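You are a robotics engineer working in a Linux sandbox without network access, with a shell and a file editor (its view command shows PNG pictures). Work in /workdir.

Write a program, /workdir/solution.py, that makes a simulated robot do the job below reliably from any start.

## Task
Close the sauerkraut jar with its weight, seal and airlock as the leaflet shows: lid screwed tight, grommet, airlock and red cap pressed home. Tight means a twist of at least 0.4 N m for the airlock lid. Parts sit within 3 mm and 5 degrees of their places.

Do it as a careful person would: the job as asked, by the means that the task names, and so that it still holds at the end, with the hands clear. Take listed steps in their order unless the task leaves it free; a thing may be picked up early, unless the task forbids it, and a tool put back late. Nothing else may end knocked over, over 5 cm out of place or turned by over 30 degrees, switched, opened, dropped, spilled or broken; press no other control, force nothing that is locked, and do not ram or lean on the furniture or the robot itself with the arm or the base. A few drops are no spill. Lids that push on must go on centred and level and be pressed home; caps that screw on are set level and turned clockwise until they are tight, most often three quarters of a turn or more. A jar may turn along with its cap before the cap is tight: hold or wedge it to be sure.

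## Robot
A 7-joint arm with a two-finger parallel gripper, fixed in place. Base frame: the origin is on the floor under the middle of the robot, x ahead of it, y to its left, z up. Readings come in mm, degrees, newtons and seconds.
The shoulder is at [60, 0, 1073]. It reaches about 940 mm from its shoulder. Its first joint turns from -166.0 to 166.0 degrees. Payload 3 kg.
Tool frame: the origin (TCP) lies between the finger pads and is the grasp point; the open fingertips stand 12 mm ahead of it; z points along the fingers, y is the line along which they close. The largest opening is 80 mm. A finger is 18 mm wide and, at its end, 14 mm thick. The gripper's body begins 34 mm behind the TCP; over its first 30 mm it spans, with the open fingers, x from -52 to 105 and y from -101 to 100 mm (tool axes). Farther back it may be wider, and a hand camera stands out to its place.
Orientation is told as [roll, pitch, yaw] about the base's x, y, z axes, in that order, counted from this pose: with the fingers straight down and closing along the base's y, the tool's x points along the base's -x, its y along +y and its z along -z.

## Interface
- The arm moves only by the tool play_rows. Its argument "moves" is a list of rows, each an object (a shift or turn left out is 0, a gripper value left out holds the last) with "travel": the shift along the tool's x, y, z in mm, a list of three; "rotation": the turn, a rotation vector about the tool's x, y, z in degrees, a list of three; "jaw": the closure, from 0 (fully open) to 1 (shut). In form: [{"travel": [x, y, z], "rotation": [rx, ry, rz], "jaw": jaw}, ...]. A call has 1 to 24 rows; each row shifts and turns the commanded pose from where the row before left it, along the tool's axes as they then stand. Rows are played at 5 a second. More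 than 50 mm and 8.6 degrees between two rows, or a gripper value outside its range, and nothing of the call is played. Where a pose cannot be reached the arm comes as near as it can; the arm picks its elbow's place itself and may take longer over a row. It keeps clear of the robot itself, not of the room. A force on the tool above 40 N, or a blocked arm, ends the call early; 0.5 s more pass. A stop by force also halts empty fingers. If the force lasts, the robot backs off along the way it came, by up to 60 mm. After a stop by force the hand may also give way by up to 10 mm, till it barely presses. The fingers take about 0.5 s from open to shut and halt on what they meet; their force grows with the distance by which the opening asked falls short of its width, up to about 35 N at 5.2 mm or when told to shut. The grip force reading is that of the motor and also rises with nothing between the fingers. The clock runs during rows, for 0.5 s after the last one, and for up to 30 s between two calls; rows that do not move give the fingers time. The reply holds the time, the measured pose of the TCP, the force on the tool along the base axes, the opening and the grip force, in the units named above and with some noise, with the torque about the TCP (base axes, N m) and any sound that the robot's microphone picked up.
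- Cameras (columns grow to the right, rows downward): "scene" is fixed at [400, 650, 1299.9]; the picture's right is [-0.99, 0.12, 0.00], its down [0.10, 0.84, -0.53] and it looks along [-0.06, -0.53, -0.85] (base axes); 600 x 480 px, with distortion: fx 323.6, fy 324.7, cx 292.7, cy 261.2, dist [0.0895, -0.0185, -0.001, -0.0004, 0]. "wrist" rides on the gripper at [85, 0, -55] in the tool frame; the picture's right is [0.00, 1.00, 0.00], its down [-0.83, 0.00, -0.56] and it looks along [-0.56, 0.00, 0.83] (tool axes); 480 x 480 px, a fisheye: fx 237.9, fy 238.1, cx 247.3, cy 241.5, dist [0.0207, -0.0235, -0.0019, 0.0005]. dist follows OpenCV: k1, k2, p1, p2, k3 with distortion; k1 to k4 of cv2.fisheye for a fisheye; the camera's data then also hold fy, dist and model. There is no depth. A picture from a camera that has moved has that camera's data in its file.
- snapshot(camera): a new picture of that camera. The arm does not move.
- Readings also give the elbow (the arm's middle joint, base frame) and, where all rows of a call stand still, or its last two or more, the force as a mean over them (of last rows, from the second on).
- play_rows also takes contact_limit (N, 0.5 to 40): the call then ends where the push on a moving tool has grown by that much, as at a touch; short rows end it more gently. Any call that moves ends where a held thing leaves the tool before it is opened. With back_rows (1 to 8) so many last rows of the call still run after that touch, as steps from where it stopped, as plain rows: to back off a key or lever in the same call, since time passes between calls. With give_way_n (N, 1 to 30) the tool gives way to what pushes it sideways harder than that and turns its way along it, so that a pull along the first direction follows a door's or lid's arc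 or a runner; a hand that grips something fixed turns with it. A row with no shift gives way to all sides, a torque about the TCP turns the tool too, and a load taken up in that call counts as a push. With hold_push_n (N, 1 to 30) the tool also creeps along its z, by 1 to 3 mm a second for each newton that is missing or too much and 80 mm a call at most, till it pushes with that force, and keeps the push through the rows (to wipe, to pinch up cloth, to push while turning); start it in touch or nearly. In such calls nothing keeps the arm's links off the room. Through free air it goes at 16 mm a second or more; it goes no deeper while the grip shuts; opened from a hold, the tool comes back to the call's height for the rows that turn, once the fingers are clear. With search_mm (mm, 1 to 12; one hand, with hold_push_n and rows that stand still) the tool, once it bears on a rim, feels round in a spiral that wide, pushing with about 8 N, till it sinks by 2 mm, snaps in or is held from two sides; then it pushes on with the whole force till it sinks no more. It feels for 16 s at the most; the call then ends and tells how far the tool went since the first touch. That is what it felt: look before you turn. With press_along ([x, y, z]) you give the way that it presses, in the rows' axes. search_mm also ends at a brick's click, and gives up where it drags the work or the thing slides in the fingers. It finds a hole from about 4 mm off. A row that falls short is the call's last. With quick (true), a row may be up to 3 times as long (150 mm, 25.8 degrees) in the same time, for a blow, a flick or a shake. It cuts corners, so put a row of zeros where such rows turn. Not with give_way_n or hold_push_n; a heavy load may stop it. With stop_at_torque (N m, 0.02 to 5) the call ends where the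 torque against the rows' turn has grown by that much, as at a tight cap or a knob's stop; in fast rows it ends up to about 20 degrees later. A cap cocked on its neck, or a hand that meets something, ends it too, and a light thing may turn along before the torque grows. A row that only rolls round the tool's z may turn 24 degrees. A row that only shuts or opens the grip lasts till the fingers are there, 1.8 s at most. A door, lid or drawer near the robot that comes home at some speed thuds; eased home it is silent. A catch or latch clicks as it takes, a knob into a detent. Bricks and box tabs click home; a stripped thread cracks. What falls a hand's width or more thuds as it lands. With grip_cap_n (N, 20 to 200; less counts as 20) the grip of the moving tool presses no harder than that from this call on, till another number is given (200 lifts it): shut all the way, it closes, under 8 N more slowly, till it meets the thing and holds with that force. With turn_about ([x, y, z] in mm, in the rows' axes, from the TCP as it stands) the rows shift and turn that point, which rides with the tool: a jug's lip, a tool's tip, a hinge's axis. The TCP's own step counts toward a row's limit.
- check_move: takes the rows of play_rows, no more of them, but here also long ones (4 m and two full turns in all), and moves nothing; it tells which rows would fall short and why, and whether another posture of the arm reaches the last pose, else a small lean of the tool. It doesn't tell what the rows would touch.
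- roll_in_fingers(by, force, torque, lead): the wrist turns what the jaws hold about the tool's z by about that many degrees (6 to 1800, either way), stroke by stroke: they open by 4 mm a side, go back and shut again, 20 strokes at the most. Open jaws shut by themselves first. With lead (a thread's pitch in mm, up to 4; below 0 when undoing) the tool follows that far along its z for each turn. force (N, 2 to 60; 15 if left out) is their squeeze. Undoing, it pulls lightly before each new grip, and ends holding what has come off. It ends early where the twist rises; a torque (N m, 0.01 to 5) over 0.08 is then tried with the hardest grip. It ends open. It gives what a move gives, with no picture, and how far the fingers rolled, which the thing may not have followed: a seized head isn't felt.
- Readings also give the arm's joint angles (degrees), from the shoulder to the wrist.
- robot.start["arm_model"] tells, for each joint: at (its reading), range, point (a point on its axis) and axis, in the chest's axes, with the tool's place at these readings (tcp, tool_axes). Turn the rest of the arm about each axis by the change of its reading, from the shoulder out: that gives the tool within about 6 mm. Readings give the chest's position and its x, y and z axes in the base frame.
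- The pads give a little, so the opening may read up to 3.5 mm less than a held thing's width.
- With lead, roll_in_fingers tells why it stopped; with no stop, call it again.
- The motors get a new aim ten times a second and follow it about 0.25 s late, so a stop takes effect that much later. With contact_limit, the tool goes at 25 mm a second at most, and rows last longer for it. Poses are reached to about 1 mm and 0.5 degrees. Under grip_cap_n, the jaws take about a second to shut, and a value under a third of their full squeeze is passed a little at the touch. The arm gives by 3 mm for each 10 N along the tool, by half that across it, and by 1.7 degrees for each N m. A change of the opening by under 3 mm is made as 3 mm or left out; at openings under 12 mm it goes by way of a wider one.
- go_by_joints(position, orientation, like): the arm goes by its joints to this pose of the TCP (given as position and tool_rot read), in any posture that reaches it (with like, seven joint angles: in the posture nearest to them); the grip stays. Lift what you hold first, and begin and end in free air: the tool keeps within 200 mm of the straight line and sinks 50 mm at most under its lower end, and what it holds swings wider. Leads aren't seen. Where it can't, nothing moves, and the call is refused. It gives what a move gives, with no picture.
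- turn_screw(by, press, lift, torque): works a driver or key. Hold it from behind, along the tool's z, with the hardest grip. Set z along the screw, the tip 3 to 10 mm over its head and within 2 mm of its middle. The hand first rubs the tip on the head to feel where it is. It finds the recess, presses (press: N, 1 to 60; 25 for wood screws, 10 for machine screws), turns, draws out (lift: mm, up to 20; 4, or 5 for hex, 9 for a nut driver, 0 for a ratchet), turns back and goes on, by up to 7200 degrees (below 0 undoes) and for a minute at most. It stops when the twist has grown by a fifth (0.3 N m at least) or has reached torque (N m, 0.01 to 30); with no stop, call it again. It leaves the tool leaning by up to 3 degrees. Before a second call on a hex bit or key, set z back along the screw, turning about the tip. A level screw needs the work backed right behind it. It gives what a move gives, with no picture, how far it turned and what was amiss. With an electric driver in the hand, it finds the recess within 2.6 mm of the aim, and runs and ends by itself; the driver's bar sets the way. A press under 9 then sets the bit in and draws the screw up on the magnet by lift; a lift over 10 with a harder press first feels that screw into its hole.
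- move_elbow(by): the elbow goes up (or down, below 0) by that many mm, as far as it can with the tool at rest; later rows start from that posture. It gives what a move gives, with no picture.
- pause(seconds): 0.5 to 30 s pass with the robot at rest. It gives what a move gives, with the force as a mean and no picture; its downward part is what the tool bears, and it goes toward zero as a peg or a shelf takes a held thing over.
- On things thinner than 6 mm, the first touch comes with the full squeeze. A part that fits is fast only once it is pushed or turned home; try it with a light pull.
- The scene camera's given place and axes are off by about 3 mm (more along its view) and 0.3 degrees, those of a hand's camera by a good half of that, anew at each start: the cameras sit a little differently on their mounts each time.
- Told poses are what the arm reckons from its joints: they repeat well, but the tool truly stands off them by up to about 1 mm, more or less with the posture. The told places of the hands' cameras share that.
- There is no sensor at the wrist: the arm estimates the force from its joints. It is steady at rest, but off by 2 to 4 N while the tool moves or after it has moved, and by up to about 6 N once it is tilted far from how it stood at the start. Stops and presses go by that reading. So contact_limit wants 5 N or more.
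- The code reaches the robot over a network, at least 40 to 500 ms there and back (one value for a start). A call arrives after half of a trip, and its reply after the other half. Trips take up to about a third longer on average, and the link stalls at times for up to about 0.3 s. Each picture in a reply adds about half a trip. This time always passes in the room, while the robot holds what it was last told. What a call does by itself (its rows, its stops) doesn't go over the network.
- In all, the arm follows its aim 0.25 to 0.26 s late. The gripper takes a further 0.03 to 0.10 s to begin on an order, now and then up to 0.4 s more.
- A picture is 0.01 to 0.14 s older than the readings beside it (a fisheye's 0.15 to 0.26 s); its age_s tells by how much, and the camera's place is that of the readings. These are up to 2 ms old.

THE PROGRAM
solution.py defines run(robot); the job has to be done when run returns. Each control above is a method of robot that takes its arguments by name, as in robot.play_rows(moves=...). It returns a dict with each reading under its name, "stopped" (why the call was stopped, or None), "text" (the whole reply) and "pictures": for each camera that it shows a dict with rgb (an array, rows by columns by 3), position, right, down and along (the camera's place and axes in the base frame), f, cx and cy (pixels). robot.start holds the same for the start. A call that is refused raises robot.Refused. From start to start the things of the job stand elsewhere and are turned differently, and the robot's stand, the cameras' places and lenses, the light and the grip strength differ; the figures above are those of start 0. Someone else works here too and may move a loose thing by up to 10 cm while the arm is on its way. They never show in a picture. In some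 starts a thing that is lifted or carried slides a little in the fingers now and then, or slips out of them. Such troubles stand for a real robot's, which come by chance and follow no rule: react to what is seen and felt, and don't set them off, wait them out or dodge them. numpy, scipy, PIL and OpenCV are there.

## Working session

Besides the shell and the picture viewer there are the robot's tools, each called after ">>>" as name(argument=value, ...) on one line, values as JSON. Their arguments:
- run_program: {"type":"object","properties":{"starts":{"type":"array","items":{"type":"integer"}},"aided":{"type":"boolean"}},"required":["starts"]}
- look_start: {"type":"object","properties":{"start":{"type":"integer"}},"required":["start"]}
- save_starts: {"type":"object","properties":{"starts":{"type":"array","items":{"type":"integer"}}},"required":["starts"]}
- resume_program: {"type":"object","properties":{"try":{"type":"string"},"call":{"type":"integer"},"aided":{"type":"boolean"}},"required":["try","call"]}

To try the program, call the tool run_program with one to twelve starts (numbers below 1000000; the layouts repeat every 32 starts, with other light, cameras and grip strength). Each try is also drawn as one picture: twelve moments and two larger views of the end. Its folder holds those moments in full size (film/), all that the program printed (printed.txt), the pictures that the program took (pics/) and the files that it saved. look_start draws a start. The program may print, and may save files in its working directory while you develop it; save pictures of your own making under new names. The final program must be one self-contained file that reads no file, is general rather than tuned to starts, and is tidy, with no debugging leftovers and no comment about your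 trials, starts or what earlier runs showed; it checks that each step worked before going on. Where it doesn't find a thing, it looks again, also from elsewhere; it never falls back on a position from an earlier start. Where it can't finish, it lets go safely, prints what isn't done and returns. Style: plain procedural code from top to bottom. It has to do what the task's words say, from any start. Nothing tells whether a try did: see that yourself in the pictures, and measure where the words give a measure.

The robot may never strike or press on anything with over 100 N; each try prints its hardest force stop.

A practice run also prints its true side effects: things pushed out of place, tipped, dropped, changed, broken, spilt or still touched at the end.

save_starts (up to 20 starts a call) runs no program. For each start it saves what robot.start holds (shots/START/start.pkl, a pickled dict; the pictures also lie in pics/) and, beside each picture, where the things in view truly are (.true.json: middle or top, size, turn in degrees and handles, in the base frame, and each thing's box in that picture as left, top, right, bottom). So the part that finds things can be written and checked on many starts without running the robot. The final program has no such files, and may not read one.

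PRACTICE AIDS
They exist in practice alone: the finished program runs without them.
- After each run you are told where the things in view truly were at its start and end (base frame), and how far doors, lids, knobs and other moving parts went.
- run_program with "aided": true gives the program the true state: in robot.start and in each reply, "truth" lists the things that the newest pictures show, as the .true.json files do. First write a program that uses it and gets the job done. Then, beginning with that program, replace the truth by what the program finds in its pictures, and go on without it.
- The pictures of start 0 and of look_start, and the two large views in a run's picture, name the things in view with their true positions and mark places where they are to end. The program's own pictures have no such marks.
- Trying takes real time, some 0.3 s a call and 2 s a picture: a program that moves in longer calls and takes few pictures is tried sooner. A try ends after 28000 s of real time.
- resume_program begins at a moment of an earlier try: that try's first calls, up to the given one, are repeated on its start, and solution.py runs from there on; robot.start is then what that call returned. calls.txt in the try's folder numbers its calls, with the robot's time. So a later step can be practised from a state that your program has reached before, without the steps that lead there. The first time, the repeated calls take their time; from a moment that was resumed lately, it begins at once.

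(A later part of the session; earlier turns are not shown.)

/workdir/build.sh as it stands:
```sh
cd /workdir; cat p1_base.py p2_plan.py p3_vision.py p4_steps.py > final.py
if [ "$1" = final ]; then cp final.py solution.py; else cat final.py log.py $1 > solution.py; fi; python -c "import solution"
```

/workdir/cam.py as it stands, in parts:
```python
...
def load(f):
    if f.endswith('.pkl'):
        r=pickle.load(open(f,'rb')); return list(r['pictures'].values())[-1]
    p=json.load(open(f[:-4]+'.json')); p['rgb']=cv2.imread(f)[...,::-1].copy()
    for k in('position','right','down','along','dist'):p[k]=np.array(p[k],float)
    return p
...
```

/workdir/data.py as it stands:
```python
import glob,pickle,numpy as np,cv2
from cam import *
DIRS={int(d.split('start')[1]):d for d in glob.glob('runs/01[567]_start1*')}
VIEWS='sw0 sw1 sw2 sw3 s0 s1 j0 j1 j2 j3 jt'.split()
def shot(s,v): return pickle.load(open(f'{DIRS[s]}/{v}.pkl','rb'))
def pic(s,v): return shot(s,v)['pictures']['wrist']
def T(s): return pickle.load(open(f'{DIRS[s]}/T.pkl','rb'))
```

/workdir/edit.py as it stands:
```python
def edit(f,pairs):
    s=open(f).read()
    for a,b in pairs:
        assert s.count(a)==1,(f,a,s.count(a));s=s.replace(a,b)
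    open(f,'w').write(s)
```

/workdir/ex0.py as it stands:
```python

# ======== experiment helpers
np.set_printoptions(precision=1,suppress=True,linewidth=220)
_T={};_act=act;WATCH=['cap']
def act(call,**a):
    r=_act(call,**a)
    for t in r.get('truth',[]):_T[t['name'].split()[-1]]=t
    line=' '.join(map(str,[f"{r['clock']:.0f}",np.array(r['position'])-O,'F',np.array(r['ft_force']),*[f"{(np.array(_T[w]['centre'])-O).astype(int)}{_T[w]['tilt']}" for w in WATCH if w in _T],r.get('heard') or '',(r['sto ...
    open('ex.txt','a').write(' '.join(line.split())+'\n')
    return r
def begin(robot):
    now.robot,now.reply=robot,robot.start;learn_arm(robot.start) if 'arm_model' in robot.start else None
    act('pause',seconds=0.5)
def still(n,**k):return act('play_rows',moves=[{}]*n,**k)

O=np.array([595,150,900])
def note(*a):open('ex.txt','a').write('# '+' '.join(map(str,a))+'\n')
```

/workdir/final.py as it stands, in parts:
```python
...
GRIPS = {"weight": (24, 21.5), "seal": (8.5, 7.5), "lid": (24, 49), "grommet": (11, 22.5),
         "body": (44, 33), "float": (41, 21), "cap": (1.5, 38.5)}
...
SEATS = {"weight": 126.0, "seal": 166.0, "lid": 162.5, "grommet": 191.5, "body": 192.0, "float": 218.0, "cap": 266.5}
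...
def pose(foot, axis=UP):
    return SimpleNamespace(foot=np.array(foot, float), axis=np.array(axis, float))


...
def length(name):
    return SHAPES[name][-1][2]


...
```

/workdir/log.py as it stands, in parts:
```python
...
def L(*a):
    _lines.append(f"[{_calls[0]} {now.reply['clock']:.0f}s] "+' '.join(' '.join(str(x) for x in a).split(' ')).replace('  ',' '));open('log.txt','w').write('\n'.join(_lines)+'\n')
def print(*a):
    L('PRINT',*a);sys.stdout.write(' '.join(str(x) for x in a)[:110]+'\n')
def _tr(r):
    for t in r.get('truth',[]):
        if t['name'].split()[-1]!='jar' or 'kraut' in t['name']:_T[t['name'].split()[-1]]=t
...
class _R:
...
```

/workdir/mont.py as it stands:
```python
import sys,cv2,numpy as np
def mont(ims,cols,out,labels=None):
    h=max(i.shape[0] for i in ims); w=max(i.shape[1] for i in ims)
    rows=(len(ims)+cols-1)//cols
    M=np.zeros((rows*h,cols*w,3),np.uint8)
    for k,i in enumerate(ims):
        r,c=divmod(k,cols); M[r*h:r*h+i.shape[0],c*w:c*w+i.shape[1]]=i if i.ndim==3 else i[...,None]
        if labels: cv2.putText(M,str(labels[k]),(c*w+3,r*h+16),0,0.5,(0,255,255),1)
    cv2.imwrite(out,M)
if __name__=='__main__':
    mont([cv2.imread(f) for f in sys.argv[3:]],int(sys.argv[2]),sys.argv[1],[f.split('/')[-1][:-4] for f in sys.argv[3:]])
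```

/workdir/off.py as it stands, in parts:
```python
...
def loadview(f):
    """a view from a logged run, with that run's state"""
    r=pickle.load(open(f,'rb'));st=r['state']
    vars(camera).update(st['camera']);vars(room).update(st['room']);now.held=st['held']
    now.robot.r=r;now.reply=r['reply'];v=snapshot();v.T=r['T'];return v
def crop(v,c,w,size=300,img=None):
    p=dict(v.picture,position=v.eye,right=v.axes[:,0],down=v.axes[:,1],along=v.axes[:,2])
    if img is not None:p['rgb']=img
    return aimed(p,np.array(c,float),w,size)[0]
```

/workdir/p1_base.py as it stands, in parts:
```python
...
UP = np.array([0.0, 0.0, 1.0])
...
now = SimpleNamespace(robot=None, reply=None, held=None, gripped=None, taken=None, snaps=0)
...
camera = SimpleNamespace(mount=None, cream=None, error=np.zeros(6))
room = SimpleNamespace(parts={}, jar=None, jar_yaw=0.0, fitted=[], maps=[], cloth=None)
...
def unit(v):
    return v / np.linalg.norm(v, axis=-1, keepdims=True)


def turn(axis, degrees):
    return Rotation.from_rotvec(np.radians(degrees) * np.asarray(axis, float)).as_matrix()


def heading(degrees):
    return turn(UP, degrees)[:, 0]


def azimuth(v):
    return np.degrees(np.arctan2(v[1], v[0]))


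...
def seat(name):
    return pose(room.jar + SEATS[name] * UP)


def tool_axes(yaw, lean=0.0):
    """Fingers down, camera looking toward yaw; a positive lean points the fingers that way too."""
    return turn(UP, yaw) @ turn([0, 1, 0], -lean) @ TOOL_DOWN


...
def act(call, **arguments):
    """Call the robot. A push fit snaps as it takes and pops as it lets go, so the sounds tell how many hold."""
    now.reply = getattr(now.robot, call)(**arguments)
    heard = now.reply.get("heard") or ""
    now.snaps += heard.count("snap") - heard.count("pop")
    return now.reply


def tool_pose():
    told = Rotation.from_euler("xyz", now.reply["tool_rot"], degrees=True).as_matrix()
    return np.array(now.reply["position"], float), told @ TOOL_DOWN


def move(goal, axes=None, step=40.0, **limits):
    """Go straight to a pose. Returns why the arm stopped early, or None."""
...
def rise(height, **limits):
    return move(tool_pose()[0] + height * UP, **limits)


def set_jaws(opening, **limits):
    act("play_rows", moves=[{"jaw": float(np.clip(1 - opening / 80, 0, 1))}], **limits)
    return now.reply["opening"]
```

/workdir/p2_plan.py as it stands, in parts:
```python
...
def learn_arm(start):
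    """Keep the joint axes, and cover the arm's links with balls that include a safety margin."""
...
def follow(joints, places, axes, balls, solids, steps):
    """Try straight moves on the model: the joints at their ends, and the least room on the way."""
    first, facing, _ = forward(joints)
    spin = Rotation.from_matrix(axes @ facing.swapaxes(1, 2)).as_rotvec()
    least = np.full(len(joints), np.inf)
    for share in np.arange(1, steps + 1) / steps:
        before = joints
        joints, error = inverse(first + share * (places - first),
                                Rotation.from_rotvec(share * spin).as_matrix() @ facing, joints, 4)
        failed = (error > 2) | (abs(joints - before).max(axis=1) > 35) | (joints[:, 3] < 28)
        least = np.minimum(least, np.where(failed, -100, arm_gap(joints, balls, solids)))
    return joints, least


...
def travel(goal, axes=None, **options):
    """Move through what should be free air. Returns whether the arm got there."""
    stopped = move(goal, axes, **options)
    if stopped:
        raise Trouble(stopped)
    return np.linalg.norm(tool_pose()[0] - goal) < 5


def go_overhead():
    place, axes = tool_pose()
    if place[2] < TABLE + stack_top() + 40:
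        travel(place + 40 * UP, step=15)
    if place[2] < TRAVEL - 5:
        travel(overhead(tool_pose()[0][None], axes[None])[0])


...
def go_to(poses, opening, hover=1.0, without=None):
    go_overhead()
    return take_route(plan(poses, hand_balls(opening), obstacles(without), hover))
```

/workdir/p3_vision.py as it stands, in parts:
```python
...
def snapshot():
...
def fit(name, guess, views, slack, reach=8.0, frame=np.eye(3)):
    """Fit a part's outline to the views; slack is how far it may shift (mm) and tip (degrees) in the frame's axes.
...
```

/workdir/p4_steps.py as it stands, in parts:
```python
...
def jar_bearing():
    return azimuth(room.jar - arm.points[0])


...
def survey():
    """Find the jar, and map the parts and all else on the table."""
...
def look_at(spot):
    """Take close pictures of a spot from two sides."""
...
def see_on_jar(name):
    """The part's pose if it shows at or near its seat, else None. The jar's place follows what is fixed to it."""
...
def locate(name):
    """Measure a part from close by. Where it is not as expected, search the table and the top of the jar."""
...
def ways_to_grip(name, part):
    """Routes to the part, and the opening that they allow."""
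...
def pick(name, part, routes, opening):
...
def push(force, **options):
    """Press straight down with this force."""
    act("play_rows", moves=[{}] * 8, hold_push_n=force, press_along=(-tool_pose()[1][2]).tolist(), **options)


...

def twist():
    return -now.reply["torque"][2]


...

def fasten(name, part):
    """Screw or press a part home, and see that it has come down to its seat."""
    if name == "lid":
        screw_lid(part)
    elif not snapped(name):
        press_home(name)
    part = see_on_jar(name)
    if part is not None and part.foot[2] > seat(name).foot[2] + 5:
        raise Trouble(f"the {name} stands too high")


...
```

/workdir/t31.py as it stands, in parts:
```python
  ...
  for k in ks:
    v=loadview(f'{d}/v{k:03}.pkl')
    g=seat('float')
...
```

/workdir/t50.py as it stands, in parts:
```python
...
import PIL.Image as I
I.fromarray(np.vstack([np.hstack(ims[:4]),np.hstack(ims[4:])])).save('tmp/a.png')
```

```bash
cd /workdir && cat > t52.py <<'E'
import json,glob,sys,numpy as np
np.set_printoptions(precision=1,suppress=True)
for d in sorted(glob.glob(f'runs/{sys.argv[1]}_*')):
    try:o=json.load(open(d+'/out.json'))
    except:continue
    for r in o:print(d[-3:],r['depth'],r['cap'],r['o'],'tilt',r['t0']['tilt'],round(r['tiltx'],1),r['tool'][:2],'yaw',r['t0']['yaw']-r['tool'][2],r['t1']['yaw']-r['t0']['yaw'],np.array(r['jump'])[:2],np.array(r['seenjump'])[:2],round(r['z']-740,1))
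E
python t52.py 033
```

```text
161 9 200 [20.6, 44.9] tilt 0 0.5 [-0.1, 0.0] yaw -5.200000000000003 0.0 [-0.7  0.7] [-0.4  0.6] 17.8
161 5 200 [20.6, 44.0] tilt 1 0.8 [0.2, -0.2] yaw -17.7 0.0 [ 0. -0.] [-0.1 -0. ] 13.6
161 3.5 200 [20.3, 43.9] tilt 0 0.1 [-0.1, 0.0] yaw -25.2 0.0 [-0.  0.] [0.  0.5] 12.3
161 9 20 [21.3, 16.1] tilt 0 0.4 [0.2, -0.3] yaw -20.3 0.0 [ 0.1 -0.1] [-0.   0.3] 17.9
161 5 20 [21.0, 21.3] tilt 1 0.6 [-0.2, -0.2] yaw -28.0 0.0 [0. 0.] [0.1 0.5] 13.7
161 3.5 20 [20.6, 17.2] tilt 0 0.6 [0.0, 0.1] yaw -18.5 0.0 [-0.  0.] [0.1 0.6] 10.8
161 9 200 [21.0, 44.1] tilt 0 0.6 [0.0, 0.1] yaw -15.0 0.0 [-0.  0.] [-0.3  0.3] 16.5
164 9 200 [20.7, 37.0] tilt 1 0.8 [-0.1, 0.0] yaw -144.0 0.0 [0. 0.] [-0.7  0.2] 17.7
164 5 200 [20.5, 36.8] tilt 0 1.0 [0.1, -0.1] yaw -138.8 0.0 [0.2 1. ] [0.4 0.4] 13.1
164 3.5 200 [20.5, 37.0] tilt 1 1.7 [0.1, -0.1] yaw -139.3 0.0 [-0.1 -1. ] [ 0.4 -1. ] 12.1
164 9 20 [21.1, 17.9] tilt 0 0.8 [0.1, -0.1] yaw -145.6 0.0 [ 1.  -0.1] [0.2 0.4] 17.3
171 9 200 [20.5, 29.0] tilt 0 0.5 [0.2, -0.3] yaw -72.8 0.0 [0.6 0.8] [-0.   0.8] 17.7
171 5 200 [20.9, 28.9] tilt 1 0.5 [-0.1, -0.2] yaw -61.8 0.0 [0. 0.] [-0.2  0.5] 13.9
172 9 200 [20.8, 43.6] tilt 0 0.4 [-0.2, 0.2] yaw -88.19999999999999 1.0 [1.5 5.9] [1.2 6.1] 17.5
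172 5 200 [20.5, 43.7] tilt 0 0.5 [0.0, -0.2] yaw 257.8 0.0 [0. 0.] [-0.1  0.5] 13.1
175 9 200 [20.5, 37.1] tilt 1 0.1 [-0.3, -0.1] yaw 142.9 0.0 [-0.3  1. ] [0.3 1.2] 17.4
```

```bash
cd /workdir && cat > ex2.py <<'E'

O=np.array([595,300,900])
def note(*a):open('ex.txt','a').write('# '+' '.join(map(str,a))+'\n')
def run(robot):
    begin(robot);WATCH[:]=['float']
    set_jaws(36);rise(12,step=10)
    set_jaws(16)
    axes=tool_axes(75)
    finger=axes[:,1]*(8+7)
    move(np.array([594.3,298.3,1036])-finger,axes)
    move(np.array([594.3,298.3,1036])-finger,axes)
    rise(-20,step=2,contact_limit=5)
    still(4,hold_push_n=4)
    for k in range(6):
        act('play_rows',moves=[{'rotation':[0,0,6]}]*5,hold_push_n=4,turn_about=[0,15,0])
        p,a=tool_pose();note(p+15*a[:,1]-O,_T['float']['yaw'])
    rise(3,step=1);rise(20,step=5)
    print(open('ex.txt').read())
E
cat p1_base.py p2_plan.py ex0.py ex2.py > solution.py
```

```text
(no output)
```

>>> resume_program(try="runs/029_start171", call=402, aided=true)

```text
start 171: the program ran to its end; ended at 643 s after 16 calls; force stops 0; side effects: none; picture: runs/034_start171/film.png
truly, at the start (base frame, mm): glass pickling weight middle [471.0, 450.0, 758.0], turned 31.0 degrees; jar seal middle [737.0, 443.0, 746.0], turned 40.0 degrees; airlock float middle [631.0, 510.0, 765.0], turned -11.0 degrees; airlock lid middle [632.0, 36.0, 758.0], turned 179.0 degrees; rubber grommet middle [819.0, 49.0, 749.0], turned 68.0 degrees; airlock body middle [654.0, 157.0, 757.0], turned 41.0 degrees; airlock cap middle [564.0, 448.0, 746.0], turned -150.0 degrees; sauerkraut jar middle [595.0, 300.0, 832.0], turned -90.0 degrees
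truly, at the end (base frame, mm): glass pickling weight middle [595.0, 301.0, 884.0], turned 12.0 degrees; airlock float middle [591.0, 300.0, 983.0], turned -67.0 degrees; airlock lid middle [595.0, 300.0, 921.0], turned 19.0 degrees; rubber grommet middle [595.0, 300.0, 941.0], turned 112.0 degrees; airlock body middle [595.0, 300.0, 974.0], turned 145.0 degrees; airlock cap middle [564.0, 448.0, 746.0], turned -150.0 degrees; sauerkraut jar middle [595.0, 300.0, 832.0], turned -94.0 degrees; drying block middle [795.0, 140.0, 752.0], turned -90.0 degrees
621 [ 0. 0.3 128.2] F [ 1.6 -0.2 1.3] [ -31 148 -154]0
622 [ 0.1 0.2 128.2] F [ 1.7 -0.2 0.4] [-2 -4 83]0
623 [ 0.1 0.3 140.4] F [ 3. -1.3 -0.6] [-2 -4 83]0
624 [ 0.2 0.3 140.4] F [ 3.1 -1.2 -0.7] [-2 -4 83]0
627 [ 13.7 -6. 135.6] F [ 1.2 -1.4 -1.2] [-2 -4 83]0
627 [ 13.6 -5.8 135.8] F [ 1.9 -0.6 -2.7] [-2 -4 83]0
630 [ 13.5 -5.6 120.5] F [ 1.6 -1.4 -0.2] [-2 -4 83]0 0: the force on the tool changed b
631 [ 13.7 -5.6 120.4] F [ 0.8 -1.9 4.6] [-2 -4 83]0
633 [ 10.3 -12. 120.3] F [ 2.4 -0.8 4. ] [-2 -4 83]0
# [ -0.2  -1.3 120.3] -35.0
634 [ 3.1 -16. 120.3] F [-0.6 -1.1 5.7] [-3 -2 83]0
# [ -0.7  -1.5 120.3] -42.0
636 [ -5. -15.9 120.3] F [ 2.6 -1. 3.5] [-4 0 83]0
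# [ -1.   -1.4 120.4] -53.0
638 [-11.3 -12.1 120.1] F [ 2. -2.4 3.7] [-4 0 83]0
# [ -0.6  -1.6 120.2] -55.0
639 [-15. -5.3 120.3] F [ 1.4 -2.5 4.5] [-4 0 83]0
# [ -0.5  -1.5 120.4] -58.0
641 [-15.1 2.3 121.8] F [ 0.4 -2.3 0.1] [-4 0 83]0
# [ -0.6  -1.7 121.8] -67.0
642 [-15.3 2. 124.8] F [ 0.9 -2.1 -0.1] [-4 0 83]0
643 [-15.7 2.5 145.1] F [ 0.2 -1. 0.2] [-4 0 83]0
```

```bash
cd /workdir && cat > ex2.py <<'E'

O=np.array([595,300,900])
def note(*a):open('ex.txt','a').write('# '+' '.join(map(str,a))+'\n')
def off():return (np.array(_T['float']['centre'])-O)*[1,1,0]
def walk(f,bias,spin,go,force):
    w=-unit(f);u=np.cross(UP,w)
    axes=tool_axes(azimuth(w)%180-90)
    c=O+0.4*f-0.5*bias*u+[-.3,0,0]
    for _ in range(2):move(c+136*UP-15*axes[:,1],axes)
    rise(-20,step=2,contact_limit=5)
    still(4,hold_push_n=force)
    a=tool_pose()[1]
    act('play_rows',moves=[{'travel':(bias*u@a).tolist()}],hold_push_n=force)
    act('play_rows',moves=[{'rotation':[0,0,-spin/6],'travel':(go/6*w@a@turn(UP,-spin*(k)/6)).tolist()} for k in range(6)],hold_push_n=force,turn_about=[0,15,0])
    p,a=tool_pose();note('finger',p+15*a[:,1]-O,_T['float']['yaw'])
    rise(3,step=1);rise(14,step=5)
    note('RESULT',f,'->',off(),bias,spin,go,force)
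def run(robot):
    begin(robot);WATCH[:]=['float']
    set_jaws(36);rise(12,step=10)
    set_jaws(16)
    walk(np.array([-1.3,-3.3,0]),1.0,24,2.5,5)
    print(open('ex.txt').read())
E
cat p1_base.py p2_plan.py ex0.py ex2.py > solution.py
```

```text
(no output)
```

>>> resume_program(try="runs/029_start171", call=402, aided=true)

```text
start 171: the program ran to its end; ended at 635 s after 12 calls; force stops 0; side effects: none; picture: runs/035_start171/film.png
truly, at the start (base frame, mm): glass pickling weight middle [471.0, 450.0, 758.0], turned 31.0 degrees; jar seal middle [737.0, 443.0, 746.0], turned 40.0 degrees; airlock float middle [631.0, 510.0, 765.0], turned -11.0 degrees; airlock lid middle [632.0, 36.0, 758.0], turned 179.0 degrees; rubber grommet middle [819.0, 49.0, 749.0], turned 68.0 degrees; airlock body middle [654.0, 157.0, 757.0], turned 41.0 degrees; airlock cap middle [564.0, 448.0, 746.0], turned -150.0 degrees; sauerkraut jar middle [595.0, 300.0, 832.0], turned -90.0 degrees
truly, at the end (base frame, mm): glass pickling weight middle [595.0, 301.0, 884.0], turned 12.0 degrees; airlock float middle [595.0, 298.0, 983.0], turned -2.0 degrees; airlock lid middle [595.0, 300.0, 921.0], turned 19.0 degrees; rubber grommet middle [595.0, 300.0, 941.0], turned 113.0 degrees; airlock body middle [595.0, 300.0, 974.0], turned 146.0 degrees; airlock cap middle [564.0, 448.0, 746.0], turned -150.0 degrees; sauerkraut jar middle [595.0, 300.0, 832.0], turned -95.0 degrees; drying block middle [795.0, 140.0, 752.0], turned -90.0 degrees
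621 [ 0. 0.3 128.2] F [ 1.6 -0.2 1.3] [ -31 148 -154]0
622 [ 0.1 0.2 128.2] F [ 1.7 -0.2 0.4] [-2 -4 83]0
623 [ 0.1 0.3 140.4] F [ 3. -1.3 -0.6] [-2 -4 83]0
624 [ 0.2 0.3 140.4] F [ 3.1 -1.2 -0.7] [-2 -4 83]0
624 [ -6.6 -15.7 135.6] F [-0.1 -0.7 -0.1] [-2 -4 83]0
625 [ -5.7 -15.5 135.9] F [ 1.2 -0.3 0.6] [-2 -4 83]0
628 [ -5.4 -15.2 120.3] F [ 2.1 0.1 -0.9] [-2 -4 83]0 0: the force on the tool changed b
629 [ -5.2 -15.2 120.1] F [ 0.7 -0.7 5.5] [-2 -4 83]0
630 [ -5.6 -15.2 120.1] F [ 3.3 -1.8 4.9] [-2 -4 83]0
632 [ 1. -14.1 120.1] F [ 2.1 -0.7 5.8] [ 0 -2 83]0
# finger [  0.4   0.9 120.2] -2.0
633 [ 0.7 -13.9 120.4] F [ 1.9 -1.3 1.6] [ 0 -2 83]1
634 [ 0.5 -13.8 134.3] F [-0.4 -0.7 2.1] [ 0 -2 83]0
# RESULT [-1.3 -3.3  0. ] -> [ 0. -2.  0.] 1.0 24 2.5 5
```

```bash
cd /workdir && python - <<'E'
import pickle,glob
f=sorted(glob.glob('runs/029_start171/s39*.pkl'))[-1]
from types import SimpleNamespace
st=pickle.load(open(f,'rb'))[0]
open('ex_state.py','w').write("\ncamera.mount=np.array(%r);camera.cream=np.array(%r);camera.error=np.array(%r);room.jar=np.array(%r)\n"%(st['camera']['mount'].tolist(),st['camera']['cream'].tolist(),st['camera']['error'].tolist(),st['room']['jar'].tolist()))
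E
cat > ex2.py <<'E'

O=np.array([595,300,900])
def note(*a):open('ex.txt','a').write('# '+' '.join(map(str,a))+'\n')
def see():
    move(room.jar+330*UP,tool_axes(0));v=[snapshot()]
    p=fit("float's top",seat('float'),v,(4,4,.05,0,0,0),8);p=fit("float's top",p,v,(2,2,.05,0,0,0),3)
    return (p.foot-room.jar)*[1,1,0]
def walk(f,w,bias,spin,go,force):
    u=np.cross(UP,w)*np.sign(spin)
    axes=tool_axes(0)
    c=room.jar+0.3*(f+go/2*w)-go/2*w-0.5*bias*u
    for _ in range(2):move(c+(268+12+12)*UP-15*axes[:,1],axes)
    rise(-16,step=2,contact_limit=5)
    still(4,hold_push_n=force)
    a=tool_pose()[1];c0=tool_pose()[0]+15*a[:,1]
    rows=[{'travel':(bias*u@a).tolist()}]+[{'rotation':[0,0,-spin/8],'travel':(go/8*w@a@turn(UP,-spin*(k)/8)).tolist()} for k in range(8)]
    act('play_rows',moves=rows,hold_push_n=force,turn_about=[0,15,0])
    p,a=tool_pose();c1=p+15*a[:,1]
    rise(3,step=1);rise(14,step=5)
    return c1-c0,c0[2]
def run(robot):
    begin(robot);WATCH[:]=['float']
    set_jaws(36);rise(12,step=10)
    set_jaws(16)
    f=see();rng=np.random.default_rng(1)
    for k in range(48):
        bias,spin,force=list(product((0,1,2),(20,40),(5,12)))[k%12];spin*=rng.choice([-1,1])
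        w=-unit(f) if np.linalg.norm(f)>1 else heading(rng.uniform(0,360))
        y0=_T['float']['yaw']
        d,z=walk(f,w,bias,spin,3,force);g=see();u=np.cross(UP,w)*np.sign(spin)
        open('res.txt','a').write(f"{bias} {spin:3d} {force:2d} |f| {np.linalg.norm(f):.1f}->{np.linalg.norm(g):.1f} along {(g-f)@w:.1f} side {(g-f)@u:.1f} spun {_T['float']['yaw']-y0} finger {d@w:.1f} {d@u:.1f} z {z:.1f} snaps {now.snaps} {_T['float']['tilt']}\n")
        f=g
E
cat p1_base.py p2_plan.py p3_vision.py ex0.py ex_state.py ex2.py > solution.py; python -c "import solution"
```

```text
(no output)
```

>>> resume_program(try="runs/029_start171", call=402, aided=true)

```text
start 171: the program ran to its end; ended at 1240 s after 487 calls; force stops 0; side effects: none; picture: runs/036_start171/film.png
truly, at the start (base frame, mm): glass pickling weight middle [471.0, 450.0, 758.0], turned 31.0 degrees; jar seal middle [737.0, 443.0, 746.0], turned 40.0 degrees; airlock float middle [631.0, 510.0, 765.0], turned -11.0 degrees; airlock lid middle [632.0, 36.0, 758.0], turned 179.0 degrees; rubber grommet middle [819.0, 49.0, 749.0], turned 68.0 degrees; airlock body middle [654.0, 157.0, 757.0], turned 41.0 degrees; airlock cap middle [564.0, 448.0, 746.0], turned -150.0 degrees; sauerkraut jar middle [595.0, 300.0, 832.0], turned -90.0 degrees
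truly, at the end (base frame, mm): glass pickling weight middle [595.0, 301.0, 884.0], turned 12.0 degrees; airlock float middle [596.0, 300.0, 983.0], turned 42.0 degrees; airlock lid middle [595.0, 300.0, 921.0], turned 20.0 degrees; rubber grommet middle [595.0, 300.0, 941.0], turned 123.0 degrees; airlock body middle [595.0, 300.0, 974.0], turned 165.0 degrees; airlock cap middle [564.0, 448.0, 746.0], turned -150.0 degrees; sauerkraut jar middle [595.0, 300.0, 832.0], turned -94.0 degrees; drying block middle [795.0, 140.0, 752.0], turned -90.0 degrees
```

```bash
cd /workdir && sort -s -k1,1n -k3,3n $(ls -d runs/036*)/res.txt
```

```text
0 -20  5 |f| 3.8->2.3 along 2.2 side -1.7 spun -15.0 finger 2.7 -0.7 z 1020.3 snaps 0 0
0  40  5 |f| 1.2->1.0 along 0.2 side -0.0 spun 15.0 finger 3.5 0.2 z 1020.4 snaps 0 0
0  20  5 |f| 3.6->2.6 along 1.0 side -0.2 spun 14.0 finger 2.9 -0.3 z 1020.3 snaps 0 0
0  40  5 |f| 1.3->0.6 along 1.9 side 0.2 spun 26.0 finger 2.5 -1.0 z 1020.1 snaps 0 0
0 -20  5 |f| 0.4->2.3 along 2.2 side -0.0 spun -13.0 finger 2.8 0.1 z 1020.3 snaps 0 0
0 -40  5 |f| 0.9->1.8 along 1.7 side -0.1 spun -24.0 finger 3.0 -0.0 z 1020.4 snaps 0 0
0 -20  5 |f| 1.0->1.7 along 1.3 side 0.5 spun -14.0 finger 3.0 0.2 z 1020.2 snaps 0 0
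0 -40  5 |f| 0.1->2.4 along 1.7 side 1.7 spun -35.0 finger 2.9 0.7 z 1020.3 snaps 0 0
0  20 12 |f| 2.3->1.2 along 3.1 side -0.9 spun 19.0 finger 2.8 -0.4 z 1020.2 snaps 0 0
0  40 12 |f| 1.0->2.9 along 1.5 side -1.4 spun 20.0 finger 2.5 -0.4 z 1020.0 snaps 0 0
0  20 12 |f| 2.6->1.3 along 1.5 side -0.7 spun 20.0 finger 2.1 -0.0 z 1020.3 snaps 0 0
0  40 12 |f| 0.6->0.8 along 1.1 side -0.8 spun 28.0 finger 3.7 0.4 z 1020.0 snaps 0 0
0  20 12 |f| 2.3->0.9 along 1.3 side -0.1 spun 20.0 finger 2.3 -0.0 z 1020.5 snaps 0 0
0 -40 12 |f| 1.8->2.4 along 1.6 side -2.4 spun -40.0 finger 1.8 -1.7 z 1020.2 snaps 0 0
0  20 12 |f| 1.7->0.1 along 1.5 side 0.0 spun 19.0 finger 1.5 -0.5 z 1020.2 snaps 0 0
0 -40 12 |f| 2.4->1.4 along 2.7 side -1.4 spun -39.0 finger 3.2 -0.5 z 1020.1 snaps 0 0
1  20  5 |f| 2.9->1.1 along 1.8 side 0.1 spun 18.0 finger 2.7 0.5 z 1020.5 snaps 0 0
1 -40  5 |f| 0.4->3.2 along 2.8 side 0.7 spun -28.0 finger 2.6 0.4 z 1020.4 snaps 0 0
1 -20  5 |f| 0.8->3.1 along 2.3 side 0.6 spun -11.0 finger 2.8 0.7 z 1020.3 snaps 0 0
1 -40  5 |f| 1.0->3.2 along 1.9 side -1.1 spun -13.0 finger 2.1 1.3 z 1020.2 snaps 0 0
1  20  5 |f| 2.4->0.8 along 1.9 side -0.6 spun 17.0 finger 2.6 0.3 z 1020.4 snaps 0 0
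1 -40  5 |f| 1.8->1.2 along 2.7 side 0.7 spun -30.0 finger 2.5 0.6 z 1020.3 snaps 0 0
1 -20  5 |f| 1.4->1.1 along 2.0 side -1.0 spun -18.0 finger 3.4 -0.8 z 1020.3 snaps 0 0
1 -40  5 |f| 1.4->2.2 along 2.9 side 1.5 spun -28.0 finger 3.0 -0.0 z 1020.4 snaps 0 0
1  20 12 |f| 1.1->0.4 along 1.3 side -0.4 spun 19.0 finger 2.5 0.0 z 1020.1 snaps 0 0
1 -40 12 |f| 3.2->2.1 along 2.5 side -2.0 spun -35.0 finger 3.1 0.6 z 1020.1 snaps 0 0
1  20 12 |f| 3.1->1.0 along 2.3 side 0.4 spun 20.0 finger 1.8 1.5 z 1020.4 snaps 0 0
1 -40 12 |f| 3.2->2.0 along 1.8 side -1.4 spun -37.0 finger 2.9 -0.1 z 1020.4 snaps 0 0
1  20 12 |f| 0.8->1.8 along 1.1 side 0.6 spun 20.0 finger 2.2 0.4 z 1020.2 snaps 0 0
1  40 12 |f| 1.2->1.4 along 1.1 side 1.4 spun 39.0 finger 2.5 1.0 z 1020.0 snaps 0 0
1  20 12 |f| 1.1->1.4 along 1.6 side -1.3 spun 20.0 finger 2.6 -0.3 z 1020.1 snaps 0 0
1  40 12 |f| 2.2->1.6 along 3.6 side -0.9 spun 35.0 finger 3.7 0.4 z 1020.3 snaps 0 0
2 -20  5 |f| 2.1->0.2 along 2.1 side 0.2 spun -19.0 finger 3.1 1.6 z 1020.3 snaps 0 0
2  40  5 |f| 2.9->0.9 along 3.7 side 0.4 spun 26.0 finger 2.4 1.6 z 1020.5 snaps 0 0
2 -20  5 |f| 2.0->1.0 along 1.0 side 0.3 spun -19.0 finger 2.3 1.7 z 1020.5 snaps 0 0
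2  40  5 |f| 0.3->2.1 along 1.4 side -1.3 spun 17.0 finger 2.8 1.8 z 1020.4 snaps 0 0
2  20  5 |f| 1.4->1.4 along 1.3 side 1.4 spun 19.0 finger 2.9 1.8 z 1020.3 snaps 0 0
2  40  5 |f| 2.1->1.8 along 1.1 side 1.5 spun 26.0 finger 3.3 1.7 z 1020.3 snaps 0 0
2  20  5 |f| 1.6->0.8 along 2.4 side -0.0 spun 20.0 finger 3.4 1.0 z 1020.2 snaps 0 0
2  40  5 |f| 2.7->2.1 along 1.4 side 1.7 spun 22.0 finger 2.7 2.1 z 1020.3 snaps 0 0
2  20 12 |f| 0.2->2.9 along 2.4 side 1.2 spun 19.0 finger 3.0 1.2 z 1020.5 snaps 0 0
2  40 12 |f| 0.9->3.6 along 1.8 side 2.2 spun 28.0 finger 3.0 2.6 z 1020.0 snaps 0 0
2 -20 12 |f| 1.0->0.3 along 0.8 side 0.2 spun -20.0 finger 2.0 0.7 z 1020.1 snaps 0 0
2 -40 12 |f| 2.1->0.4 along 1.8 side -0.3 spun -39.0 finger 2.1 0.9 z 1020.2 snaps 0 0
2 -20 12 |f| 1.4->2.1 along 2.7 side 1.7 spun -20.0 finger 2.4 1.6 z 1020.2 snaps 0 0
2 -40 12 |f| 1.8->1.0 along 1.6 side 1.0 spun -39.0 finger 2.9 1.8 z 1020.3 snaps 0 0
2  20 12 |f| 0.8->2.7 along 3.2 side 0.8 spun 19.0 finger 3.4 1.1 z 1020.3 snaps 0 0
2  40 12 |f| 2.1->1.0 along 1.4 side -0.6 spun 39.0 finger 2.6 1.0 z 1020.5 snaps 0 0
```

```bash
cd /workdir
python - <<'E'
from edit import edit
edit('p2_plan.py',[("""    least = np.full(len(joints), np.inf)
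""","""    least = np.where(np.linalg.norm(spin, axis=1) > np.radians(165), -100, np.inf)
""")])
edit('p4_steps.py',[("""def twist():
""","""def walk_float(part):
    \"\"\"With a fingertip on the float's top, swivel it toward the middle about one edge of its foot.\"\"\"
    inward = unit((room.jar - part.foot) * [1, 1, 0])
    top = room.jar + (SEATS["float"] + length("float") + 12) * UP - 2 * inward
    poses = [(top + 12 * UP - 15 * axes[:, 1], axes, 0) for axes in map(tool_axes, range(0, 360, 30))]
    route = go_to(poses, 16, 10, "float")
    set_jaws(16)
    travel(route.place, route.axes)
    rise(-16, step=2, contact_limit=5)
    if abs(tool_pose()[0][2] - top[2]) < 3:
        edge = np.cross(UP, inward) @ route.axes
        push(5)
        act("play_rows", moves=[{"travel": edge.tolist()}] + [{"rotation": [0, 0, -2.5]}] * 8,
            hold_push_n=5, turn_about=(9 * edge + [0, 15, 0]).tolist())
    rise(17, step=3)


def centre_float(part):
    \"\"\"The float drops the last bit and may bounce aside.\"\"\"
    for _ in range(6):
        if part is None or np.linalg.norm((part.foot - room.jar)[:2]) < 1.6:
            return
        walk_float(part)
        part = see_on_jar("float")
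    print("The float may sit off its middle")


def twist():
"""),
("""                    fasten(name, part)
                return True
""","""                    fasten(name, part)
                elif name == "float":
                    centre_float(part)
                return True
""")])
E
cat > ex4.py <<'E'

def run(robot):
    robot=_R(robot);_tr(robot.start)
    now.robot, now.reply = robot, robot.start
    learn_arm(robot.start)
    place, axes = tool_pose()
    camera.mount = (robot.start["pictures"]["wrist"]["position"] - place) @ axes
    survey()
    rng=np.random.default_rng(int(abs(room.jar[1]+room.parts['cap'].foot[0])))
    for name in ['float','cap','seal','lid','grommet','float','cap','lid','seal','weight']:
        try:
            if _T[name]['tilt']>20:continue
            part=locate(name);go_overhead()
            routes,opening=ways_to_grip(name,part)
            pick(name,part,routes,opening);go_overhead()
            p,a=tool_pose();goal=p+(room.jar-p)*[1,1,0]*rng.uniform(0,.6)
            lean=rng.choice([0,0,1])*rng.uniform(50,100)
            go_to([(goal,tool_axes(jar_bearing()+y,lean),abs(y)) for y in(0,30,-30)],40,1,name)
            p=tool_pose()[0]
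            set_jaws(GRIPS[name][1]+4);now.held=None;act('pause',seconds=3)
            go_to([(goal,tool_axes(jar_bearing()+y),abs(y)) for y in(0,30,-30)],40,1,name);snapshot()
            c=np.array(_T[name]['centre']);room.parts.pop(name,None)
            look_at(c);t=_T[name]
            L('DROP',name,f'lean {lean:.0f} v{_n[0]} flew {np.linalg.norm((t["centre"]-p)[:2]):.0f}',t['centre'],t['tilt'],t['yaw'])
            room.parts[name]=pose([*t['centre'][:2],740])
        except (Trouble,robot.Refused) as e:
            L('TROUBLE',name,e);now.held=None;set_jaws(80);go_overhead()
E
sh build.sh ex4.py
```

```text
(no output)
```

>>> run_program(starts=[161,164,169,171,172,178,180,183], aided=true)

```text
start 161: the program ran to its end; ended at 616 s after 387 calls; force stops 0; side effects: none; picture: runs/037_start161/film.png
truly, at the start (base frame, mm): glass pickling weight middle [825.0, 250.0, 758.0], turned 95.0 degrees; jar seal middle [581.0, 276.0, 746.0], turned -163.0 degrees; airlock float middle [668.0, 277.0, 765.0], turned -47.0 degrees; airlock lid middle [773.0, -181.0, 758.0], turned -28.0 degrees; rubber grommet middle [811.0, 101.0, 749.0], turned -80.0 degrees; airlock body middle [872.0, 2.0, 757.0], turned -74.0 degrees; airlock cap middle [662.0, 135.0, 746.0], turned -172.0 degrees; sauerkraut jar middle [695.0, 0.0, 832.0], turned -90.0 degrees
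truly, at the end (base frame, mm): glass pickling weight middle [729.0, 106.0, 763.0], turned 128.0 degrees; jar seal middle [576.0, 248.0, 746.0], turned -133.0 degrees; airlock float middle [675.0, 202.0, 765.0], turned 11.0 degrees; airlock lid middle [813.0, -173.0, 758.0], turned 10.0 degrees; rubber grommet middle [849.0, 72.0, 751.0], turned 165.0 degrees; airlock body middle [854.0, -4.0, 757.0], turned -161.0 degrees; airlock cap middle [687.0, 245.0, 747.0], turned 100.0 degrees; sauerkraut jar middle [695.0, 0.0, 832.0], turned -90.0 degrees; airlock leaflet middle [1048.0, 219.0, 873.0], turned -88.0 degrees; drying block middle [906.0, -162.0, 752.0], turned -81.0 degrees

start 164: the program ran to its end; ended at 722 s after 408 calls; force stops 0; side effects: none; picture: runs/037_start164/film.png
truly, at the start (base frame, mm): glass pickling weight middle [791.0, 272.0, 758.0], turned 126.0 degrees; jar seal middle [576.0, 377.0, 746.0], turned -45.0 degrees; airlock float middle [821.0, 143.0, 765.0], turned -149.0 degrees; airlock lid middle [546.0, -247.0, 758.0], turned 34.0 degrees; rubber grommet middle [708.0, 67.0, 749.0], turned 125.0 degrees; airlock body middle [696.0, -389.0, 757.0], turned 164.0 degrees; airlock cap middle [719.0, -105.0, 746.0], turned -48.0 degrees
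truly, at the end (base frame, mm): glass pickling weight middle [765.0, 211.0, 758.0], turned 141.0 degrees; jar seal middle [564.0, 271.0, 746.0], turned -74.0 degrees; airlock float middle [622.0, 129.0, 751.0], turned -63.0 degrees; airlock lid middle [942.0, -154.0, 758.0], turned -122.0 degrees; rubber grommet middle [792.0, 61.0, 750.0], turned 18.0 degrees; airlock body middle [696.0, -389.0, 757.0], turned 164.0 degrees; airlock cap middle [1103.0, -133.0, 747.0], turned 39.0 degrees; airlock leaflet middle [971.0, 161.0, 873.0], turned -87.0 degrees; sauerkraut jar middle [595.0, 0.0, 832.0], turned -90.0 degrees; drying block middle [796.0, -160.0, 752.0], turned -91.0 degrees

start 169: the program ran to its end; ended at 637 s after 344 calls; force stops 0; side effects: none; picture: runs/037_start169/film.png
truly, at the start (base frame, mm): glass pickling weight middle [637.0, 149.0, 758.0], turned 85.0 degrees; jar seal middle [749.0, 252.0, 746.0], turned -46.0 degrees; airlock float middle [759.0, 42.0, 765.0], turned 7.0 degrees; airlock lid middle [596.0, -163.0, 758.0], turned -128.0 degrees; rubber grommet middle [780.0, -129.0, 749.0], turned -19.0 degrees; airlock body middle [723.0, -234.0, 757.0], turned 34.0 degrees; airlock cap middle [448.0, 323.0, 746.0], turned 40.0 degrees; sauerkraut jar middle [645.0, 0.0, 832.0], turned -90.0 degrees
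truly, at the end (base frame, mm): glass pickling weight middle [637.0, 135.0, 761.0], turned -147.0 degrees; jar seal middle [670.0, 327.0, 746.0], turned 31.0 degrees; airlock float middle [783.0, 206.0, 751.0], turned -60.0 degrees; airlock cap middle [530.0, 206.0, 746.0], turned 33.0 degrees; sauerkraut jar middle [645.0, 0.0, 832.0], turned -90.0 degrees; airlock leaflet middle [971.0, 166.0, 873.0], turned -104.0 degrees

start 171: the program ran to its end; ended at 537 s after 325 calls; force stops 0; side effects: kj cap on the floor; picture: runs/037_start171/film.png
truly, at the start (base frame, mm): glass pickling weight middle [471.0, 450.0, 758.0], turned 31.0 degrees; jar seal middle [737.0, 443.0, 746.0], turned 40.0 degrees; airlock float middle [631.0, 510.0, 765.0], turned -11.0 degrees; airlock lid middle [632.0, 36.0, 758.0], turned 179.0 degrees; rubber grommet middle [819.0, 49.0, 749.0], turned 68.0 degrees; airlock body middle [654.0, 157.0, 757.0], turned 41.0 degrees; airlock cap middle [564.0, 448.0, 746.0], turned -150.0 degrees; sauerkraut jar middle [595.0, 300.0, 832.0], turned -90.0 degrees
truly, at the end (base frame, mm):

start 172: the program ran to its end; ended at 793 s after 483 calls; force stops 0; side effects: kj seal on the floor; picture: runs/037_start172/film.png
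truly, at the start (base frame, mm): glass pickling weight middle [596.0, 369.0, 758.0], turned -170.0 degrees; jar seal middle [791.0, 367.0, 746.0], turned -167.0 degrees; airlock float middle [716.0, 108.0, 765.0], turned 86.0 degrees; airlock lid middle [651.0, -135.0, 758.0], turned 143.0 degrees; rubber grommet middle [810.0, 195.0, 749.0], turned -168.0 degrees; airlock body middle [672.0, 249.0, 757.0], turned 153.0 degrees; airlock cap middle [783.0, 86.0, 746.0], turned 80.0 degrees; sauerkraut jar middle [595.0, 50.0, 832.0], turned -90.0 degrees
truly, at the end (base frame, mm): glass pickling weight middle [596.0, 189.0, 758.0], turned -135.0 degrees; airlock float middle [849.0, 147.0, 751.0], turned -7.0 degrees; rubber grommet middle [850.0, 76.0, 751.0], turned -149.0 degrees; airlock body middle [672.0, 249.0, 757.0], turned 153.0 degrees; airlock cap middle [857.0, 208.0, 747.0], turned -75.0 degrees; sauerkraut jar middle [595.0, 50.0, 832.0], turned -90.0 degrees; airlock leaflet middle [980.0, 141.0, 873.0], turned -92.0 degrees

start 178: the program ran to its end; ended at 538 s after 295 calls; force stops 0; side effects: kj cap on the floor; picture: runs/037_start178/film.png
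truly, at the start (base frame, mm): glass pickling weight middle [441.0, 93.0, 758.0], turned 73.0 degrees; jar seal middle [762.0, 302.0, 746.0], turned 95.0 degrees; airlock float middle [570.0, 226.0, 765.0], turned -22.0 degrees; airlock lid middle [816.0, 30.0, 758.0], turned 171.0 degrees; rubber grommet middle [770.0, 172.0, 749.0], turned -23.0 degrees; airlock body middle [689.0, -230.0, 757.0], turned -138.0 degrees; airlock cap middle [799.0, 205.0, 746.0], turned 90.0 degrees; sauerkraut jar middle [645.0, 0.0, 832.0], turned -90.0 degrees
truly, at the end (base frame, mm):

start 180: the program ran to its end; ended at 760 s after 446 calls; force stops 0; side effects: kj lid on the floor; picture: runs/037_start180/film.png
truly, at the start (base frame, mm): glass pickling weight middle [588.0, 478.0, 758.0], turned -117.0 degrees; jar seal middle [649.0, 355.0, 746.0], turned 44.0 degrees; airlock float middle [492.0, 372.0, 765.0], turned 58.0 degrees; airlock lid middle [591.0, -43.0, 758.0], turned 130.0 degrees; rubber grommet middle [739.0, 77.0, 749.0], turned -50.0 degrees; airlock body middle [784.0, 243.0, 757.0], turned 41.0 degrees; airlock cap middle [804.0, 335.0, 746.0], turned 67.0 degrees; sauerkraut jar middle [595.0, 150.0, 832.0], turned -90.0 degrees; drying block middle [795.0, -10.0, 752.0], turned -90.0 degrees
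truly, at the end (base frame, mm):

start 183: the program ran to its end; ended at 874 s after 490 calls; force stops 0; side effects: none; picture: runs/037_start183/film.png
truly, at the start (base frame, mm): glass pickling weight middle [589.0, 603.0, 758.0], turned 117.0 degrees; jar seal middle [293.0, 605.0, 746.0], turned 87.0 degrees; airlock float middle [390.0, 669.0, 765.0], turned 10.0 degrees; airlock lid middle [638.0, 272.0, 758.0], turned 57.0 degrees; rubber grommet middle [643.0, 548.0, 749.0], turned -152.0 degrees; airlock body middle [632.0, 451.0, 757.0], turned -60.0 degrees; airlock cap middle [232.0, 396.0, 746.0], turned 6.0 degrees; sauerkraut jar middle [491.0, 421.0, 832.0], turned -45.0 degrees
truly, at the end (base frame, mm): glass pickling weight middle [559.0, 493.0, 761.0], turned -145.0 degrees; jar seal middle [404.0, 526.0, 746.0], turned 68.0 degrees; airlock float middle [241.0, 604.0, 751.0], turned -89.0 degrees; airlock lid middle [591.0, 315.0, 758.0], turned 10.0 degrees; rubber grommet middle [689.0, 545.0, 750.0], turned 176.0 degrees; airlock body middle [632.0, 451.0, 757.0], turned -60.0 degrees; airlock cap middle [538.0, 649.0, 747.0], turned -168.0 degrees; sauerkraut jar middle [491.0, 421.0, 832.0], turned -45.0 degrees; drying block middle [746.0, 449.0, 752.0], turned -45.0 degrees; airlock leaflet middle [631.0, 813.0, 873.0], turned -49.0 degrees
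```

```bash
cd /workdir && grep -E "DROP|TROUBLE" runs/037_*/log.txt | sed 's/runs.037_start//; s/.log.txt:\[[0-9]* [0-9]*s\]//' | sort -k3,3 -k5,5n | cut -c1-120
```

```text
161 DROP cap lean 0 v25 flew 146 [687.0, 245.0, 747.0] 180 100.0
164 TROUBLE cap the cap has moved
164 TROUBLE cap there is no clear way
169 DROP cap lean 0 v42 flew 18 [530.0, 206.0, 746.0] 0 33.0
169 TROUBLE cap there is no clear way
171 TROUBLE cap there is no clear way
172 DROP cap lean 0 v25 flew 3 [687.0, 70.0, 746.0] 0 56.0
178 TROUBLE cap there is no clear way
180 DROP cap lean 0 v22 flew 46 [657.0, 261.0, 746.0] 0 37.0
180 DROP cap lean 0 v56 flew 117 [708.0, 345.0, 747.0] 180 -113.0
183 DROP cap lean 0 v25 flew 9 [280.0, 396.0, 746.0] 0 37.0
172 DROP cap lean 52 v50 flew 225 [857.0, 208.0, 747.0] 180 -75.0
183 DROP cap lean 56 v56 flew 296 [538.0, 649.0, 747.0] 180 -168.0
161 DROP float lean 0 v18 flew 1 [669.0, 270.0, 765.0] 0 -17.0
161 DROP float lean 0 v52 flew 2 [675.0, 202.0, 765.0] 0 11.0
164 DROP float lean 0 v18 flew 93 [622.0, 129.0, 751.0] 90 -63.0
169 DROP float lean 0 v18 flew 194 [783.0, 206.0, 751.0] 90 -60.0
172 DROP float lean 0 v18 flew 44 [702.0, 116.0, 751.0] 89 92.0
180 DROP float lean 0 v49 flew 1 [493.0, 364.0, 765.0] 0 76.0
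180 TROUBLE float there is no clear way
183 DROP float lean 0 v18 flew 1 [429.0, 559.0, 765.0] 0 55.0
183 DROP float lean 0 v49 flew 230 [241.0, 604.0, 751.0] 89 -89.0
171 DROP float lean 69 v18 flew 118 [503.0, 390.0, 751.0] 89 150.0
178 DROP float lean 93 v18 flew 220 [801.0, 230.0, 751.0] 90 -80.0
161 DROP grommet lean 0 v45 flew 96 [849.0, 72.0, 751.0] 90 165.0
164 DROP grommet lean 0 v41 flew 141 [792.0, 61.0, 750.0] 57 18.0
171 DROP grommet lean 0 v43 flew 166 [819.0, 49.0, 749.0] 0 68.0
183 DROP grommet lean 0 v42 flew 123 [689.0, 545.0, 750.0] 57 176.0
172 DROP grommet lean 72 v43 flew 187 [850.0, 76.0, 751.0] 90 -149.0
180 DROP grommet lean 85 v42 flew 131 [608.0, 93.0, 789.0] 180 -17.0
161 DROP lid lean 0 v38 flew 106 [813.0, -173.0, 758.0] 180 10.0
164 DROP lid lean 0 v34 flew 1 [550.0, -229.0, 758.0] 0 94.0
171 TROUBLE lid stopped in row 5: the held thing left the tool; the commanded pose is now the measured one
172 DROP lid lean 0 v36 flew 36 [680.0, -108.0, 758.0] 0 28.0
172 DROP lid lean 0 v57 flew 94 [697.0, -101.0, 758.0] 180 39.0
178 DROP lid lean 0 v33 flew 128 [891.0, 16.0, 758.0] 180 -28.0
180 DROP lid lean 0 v35 flew 3 [593.0, -24.0, 758.0] 0 131.0
180 TROUBLE lid there is no clear way
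183 DROP lid lean 0 v35 flew 2 [599.0, 308.0, 758.0] 0 131.0
183 DROP lid lean 0 v63 flew 1 [591.0, 315.0, 758.0] 0 10.0
164 DROP lid lean 51 v55 flew 373 [942.0, -154.0, 758.0] 0 -122.0
171 DROP lid lean 88 v36 flew 142 [632.0, 36.0, 758.0] 0 179.0
169 DROP lid lean 96 v35 flew 206 [798.0, -203.0, 770.0] 142 -82.0
161 DROP seal lean 0 v31 flew 34 [603.0, 191.0, 746.0] 0 -179.0
161 TROUBLE seal there is no clear way
164 DROP seal lean 0 v27 flew 38 [568.0, 272.0, 746.0] 0 -76.0
164 TROUBLE seal there is no clear way
169 DROP seal lean 0 v28 flew 38 [703.0, 157.0, 755.0] 14 -76.0
172 TROUBLE seal the seal is nowhere to be seen
172 TROUBLE seal there is no clear way
178 DROP seal lean 0 v41 flew 78 [707.0, 177.0, 778.0] 68 23.0
178 TROUBLE seal the seal has moved
180 DROP seal lean 0 v28 flew 130 [570.0, 393.0, 746.0] 0 68.0
180 DROP seal lean 0 v67 flew 53 [570.0, 393.0, 746.0] 0 68.0
183 DROP seal lean 0 v71 flew 37 [404.0, 526.0, 746.0] 0 68.0
183 TROUBLE seal the seal has moved
171 DROP seal lean 63 v29 flew 39 [667.0, 350.0, 1095.0] 63 -40.0
169 DROP seal lean 91 v48 flew 238 [670.0, 327.0, 746.0] 0 31.0
161 DROP weight lean 0 v62 flew 5 [729.0, 106.0, 763.0] 9 128.0
169 DROP weight lean 0 v55 flew 56 [637.0, 135.0, 761.0] 140 -147.0
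171 TROUBLE weight stopped in row 5: the held thing left the tool; the commanded pose is now the measured one
172 DROP weight lean 0 v82 flew 1 [596.0, 189.0, 758.0] 0 -135.0
180 TROUBLE weight the weight has moved
164 DROP weight lean 68 v65 flew 82 [765.0, 211.0, 758.0] 0 141.0
178 DROP weight lean 88 v48 flew 59 [441.0, 93.0, 758.0] 0 73.0
183 DROP weight lean 94 v78 flew 41 [559.0, 493.0, 761.0] 140 -145.0
```

```bash
cd /workdir && cat > t53.py <<'E'
from off import *
import re,glob
rows=[]
for d in sorted(glob.glob('runs/037_*')):
    for m in re.finditer(r'DROP (\w+) lean \d+ v(\d+) flew \d+ \[(.*?)\] (\d+) (\S+)',open(d+'/log.txt').read()):
        rows.append((d,m[1],int(m[2]),np.array(m[3].split(','),float),int(m[4]),float(m[5])))
pickle.dump(rows,open('tmp/drops.pkl','wb'))
ims=[]
for d,n,v,c,tilt,yaw in sorted(rows,key=lambda r:r[1]):
    if (n=='float' and tilt>0) or (n=='cap') or (n=='lid' and tilt>0) or (n=='weight' and tilt>100):
        for k in(v-1,v):
            im=crop(loadview(f'{d}/v{k:03}.pkl'),c,{'float':80,'cap':65}.get(n,130),190)
            ims.append(cv2.putText(im.copy(),f'{d[-3:]} {tilt}',(2,12),0,.4,(0,0,0)))
while len(ims)%8:ims.append(ims[0]*0)
cv2.imwrite('tmp/a.png',np.vstack([np.hstack(ims[k:k+8]) for k in range(0,len(ims),8)]))
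E
python t53.py
```

```text
(no output)
```

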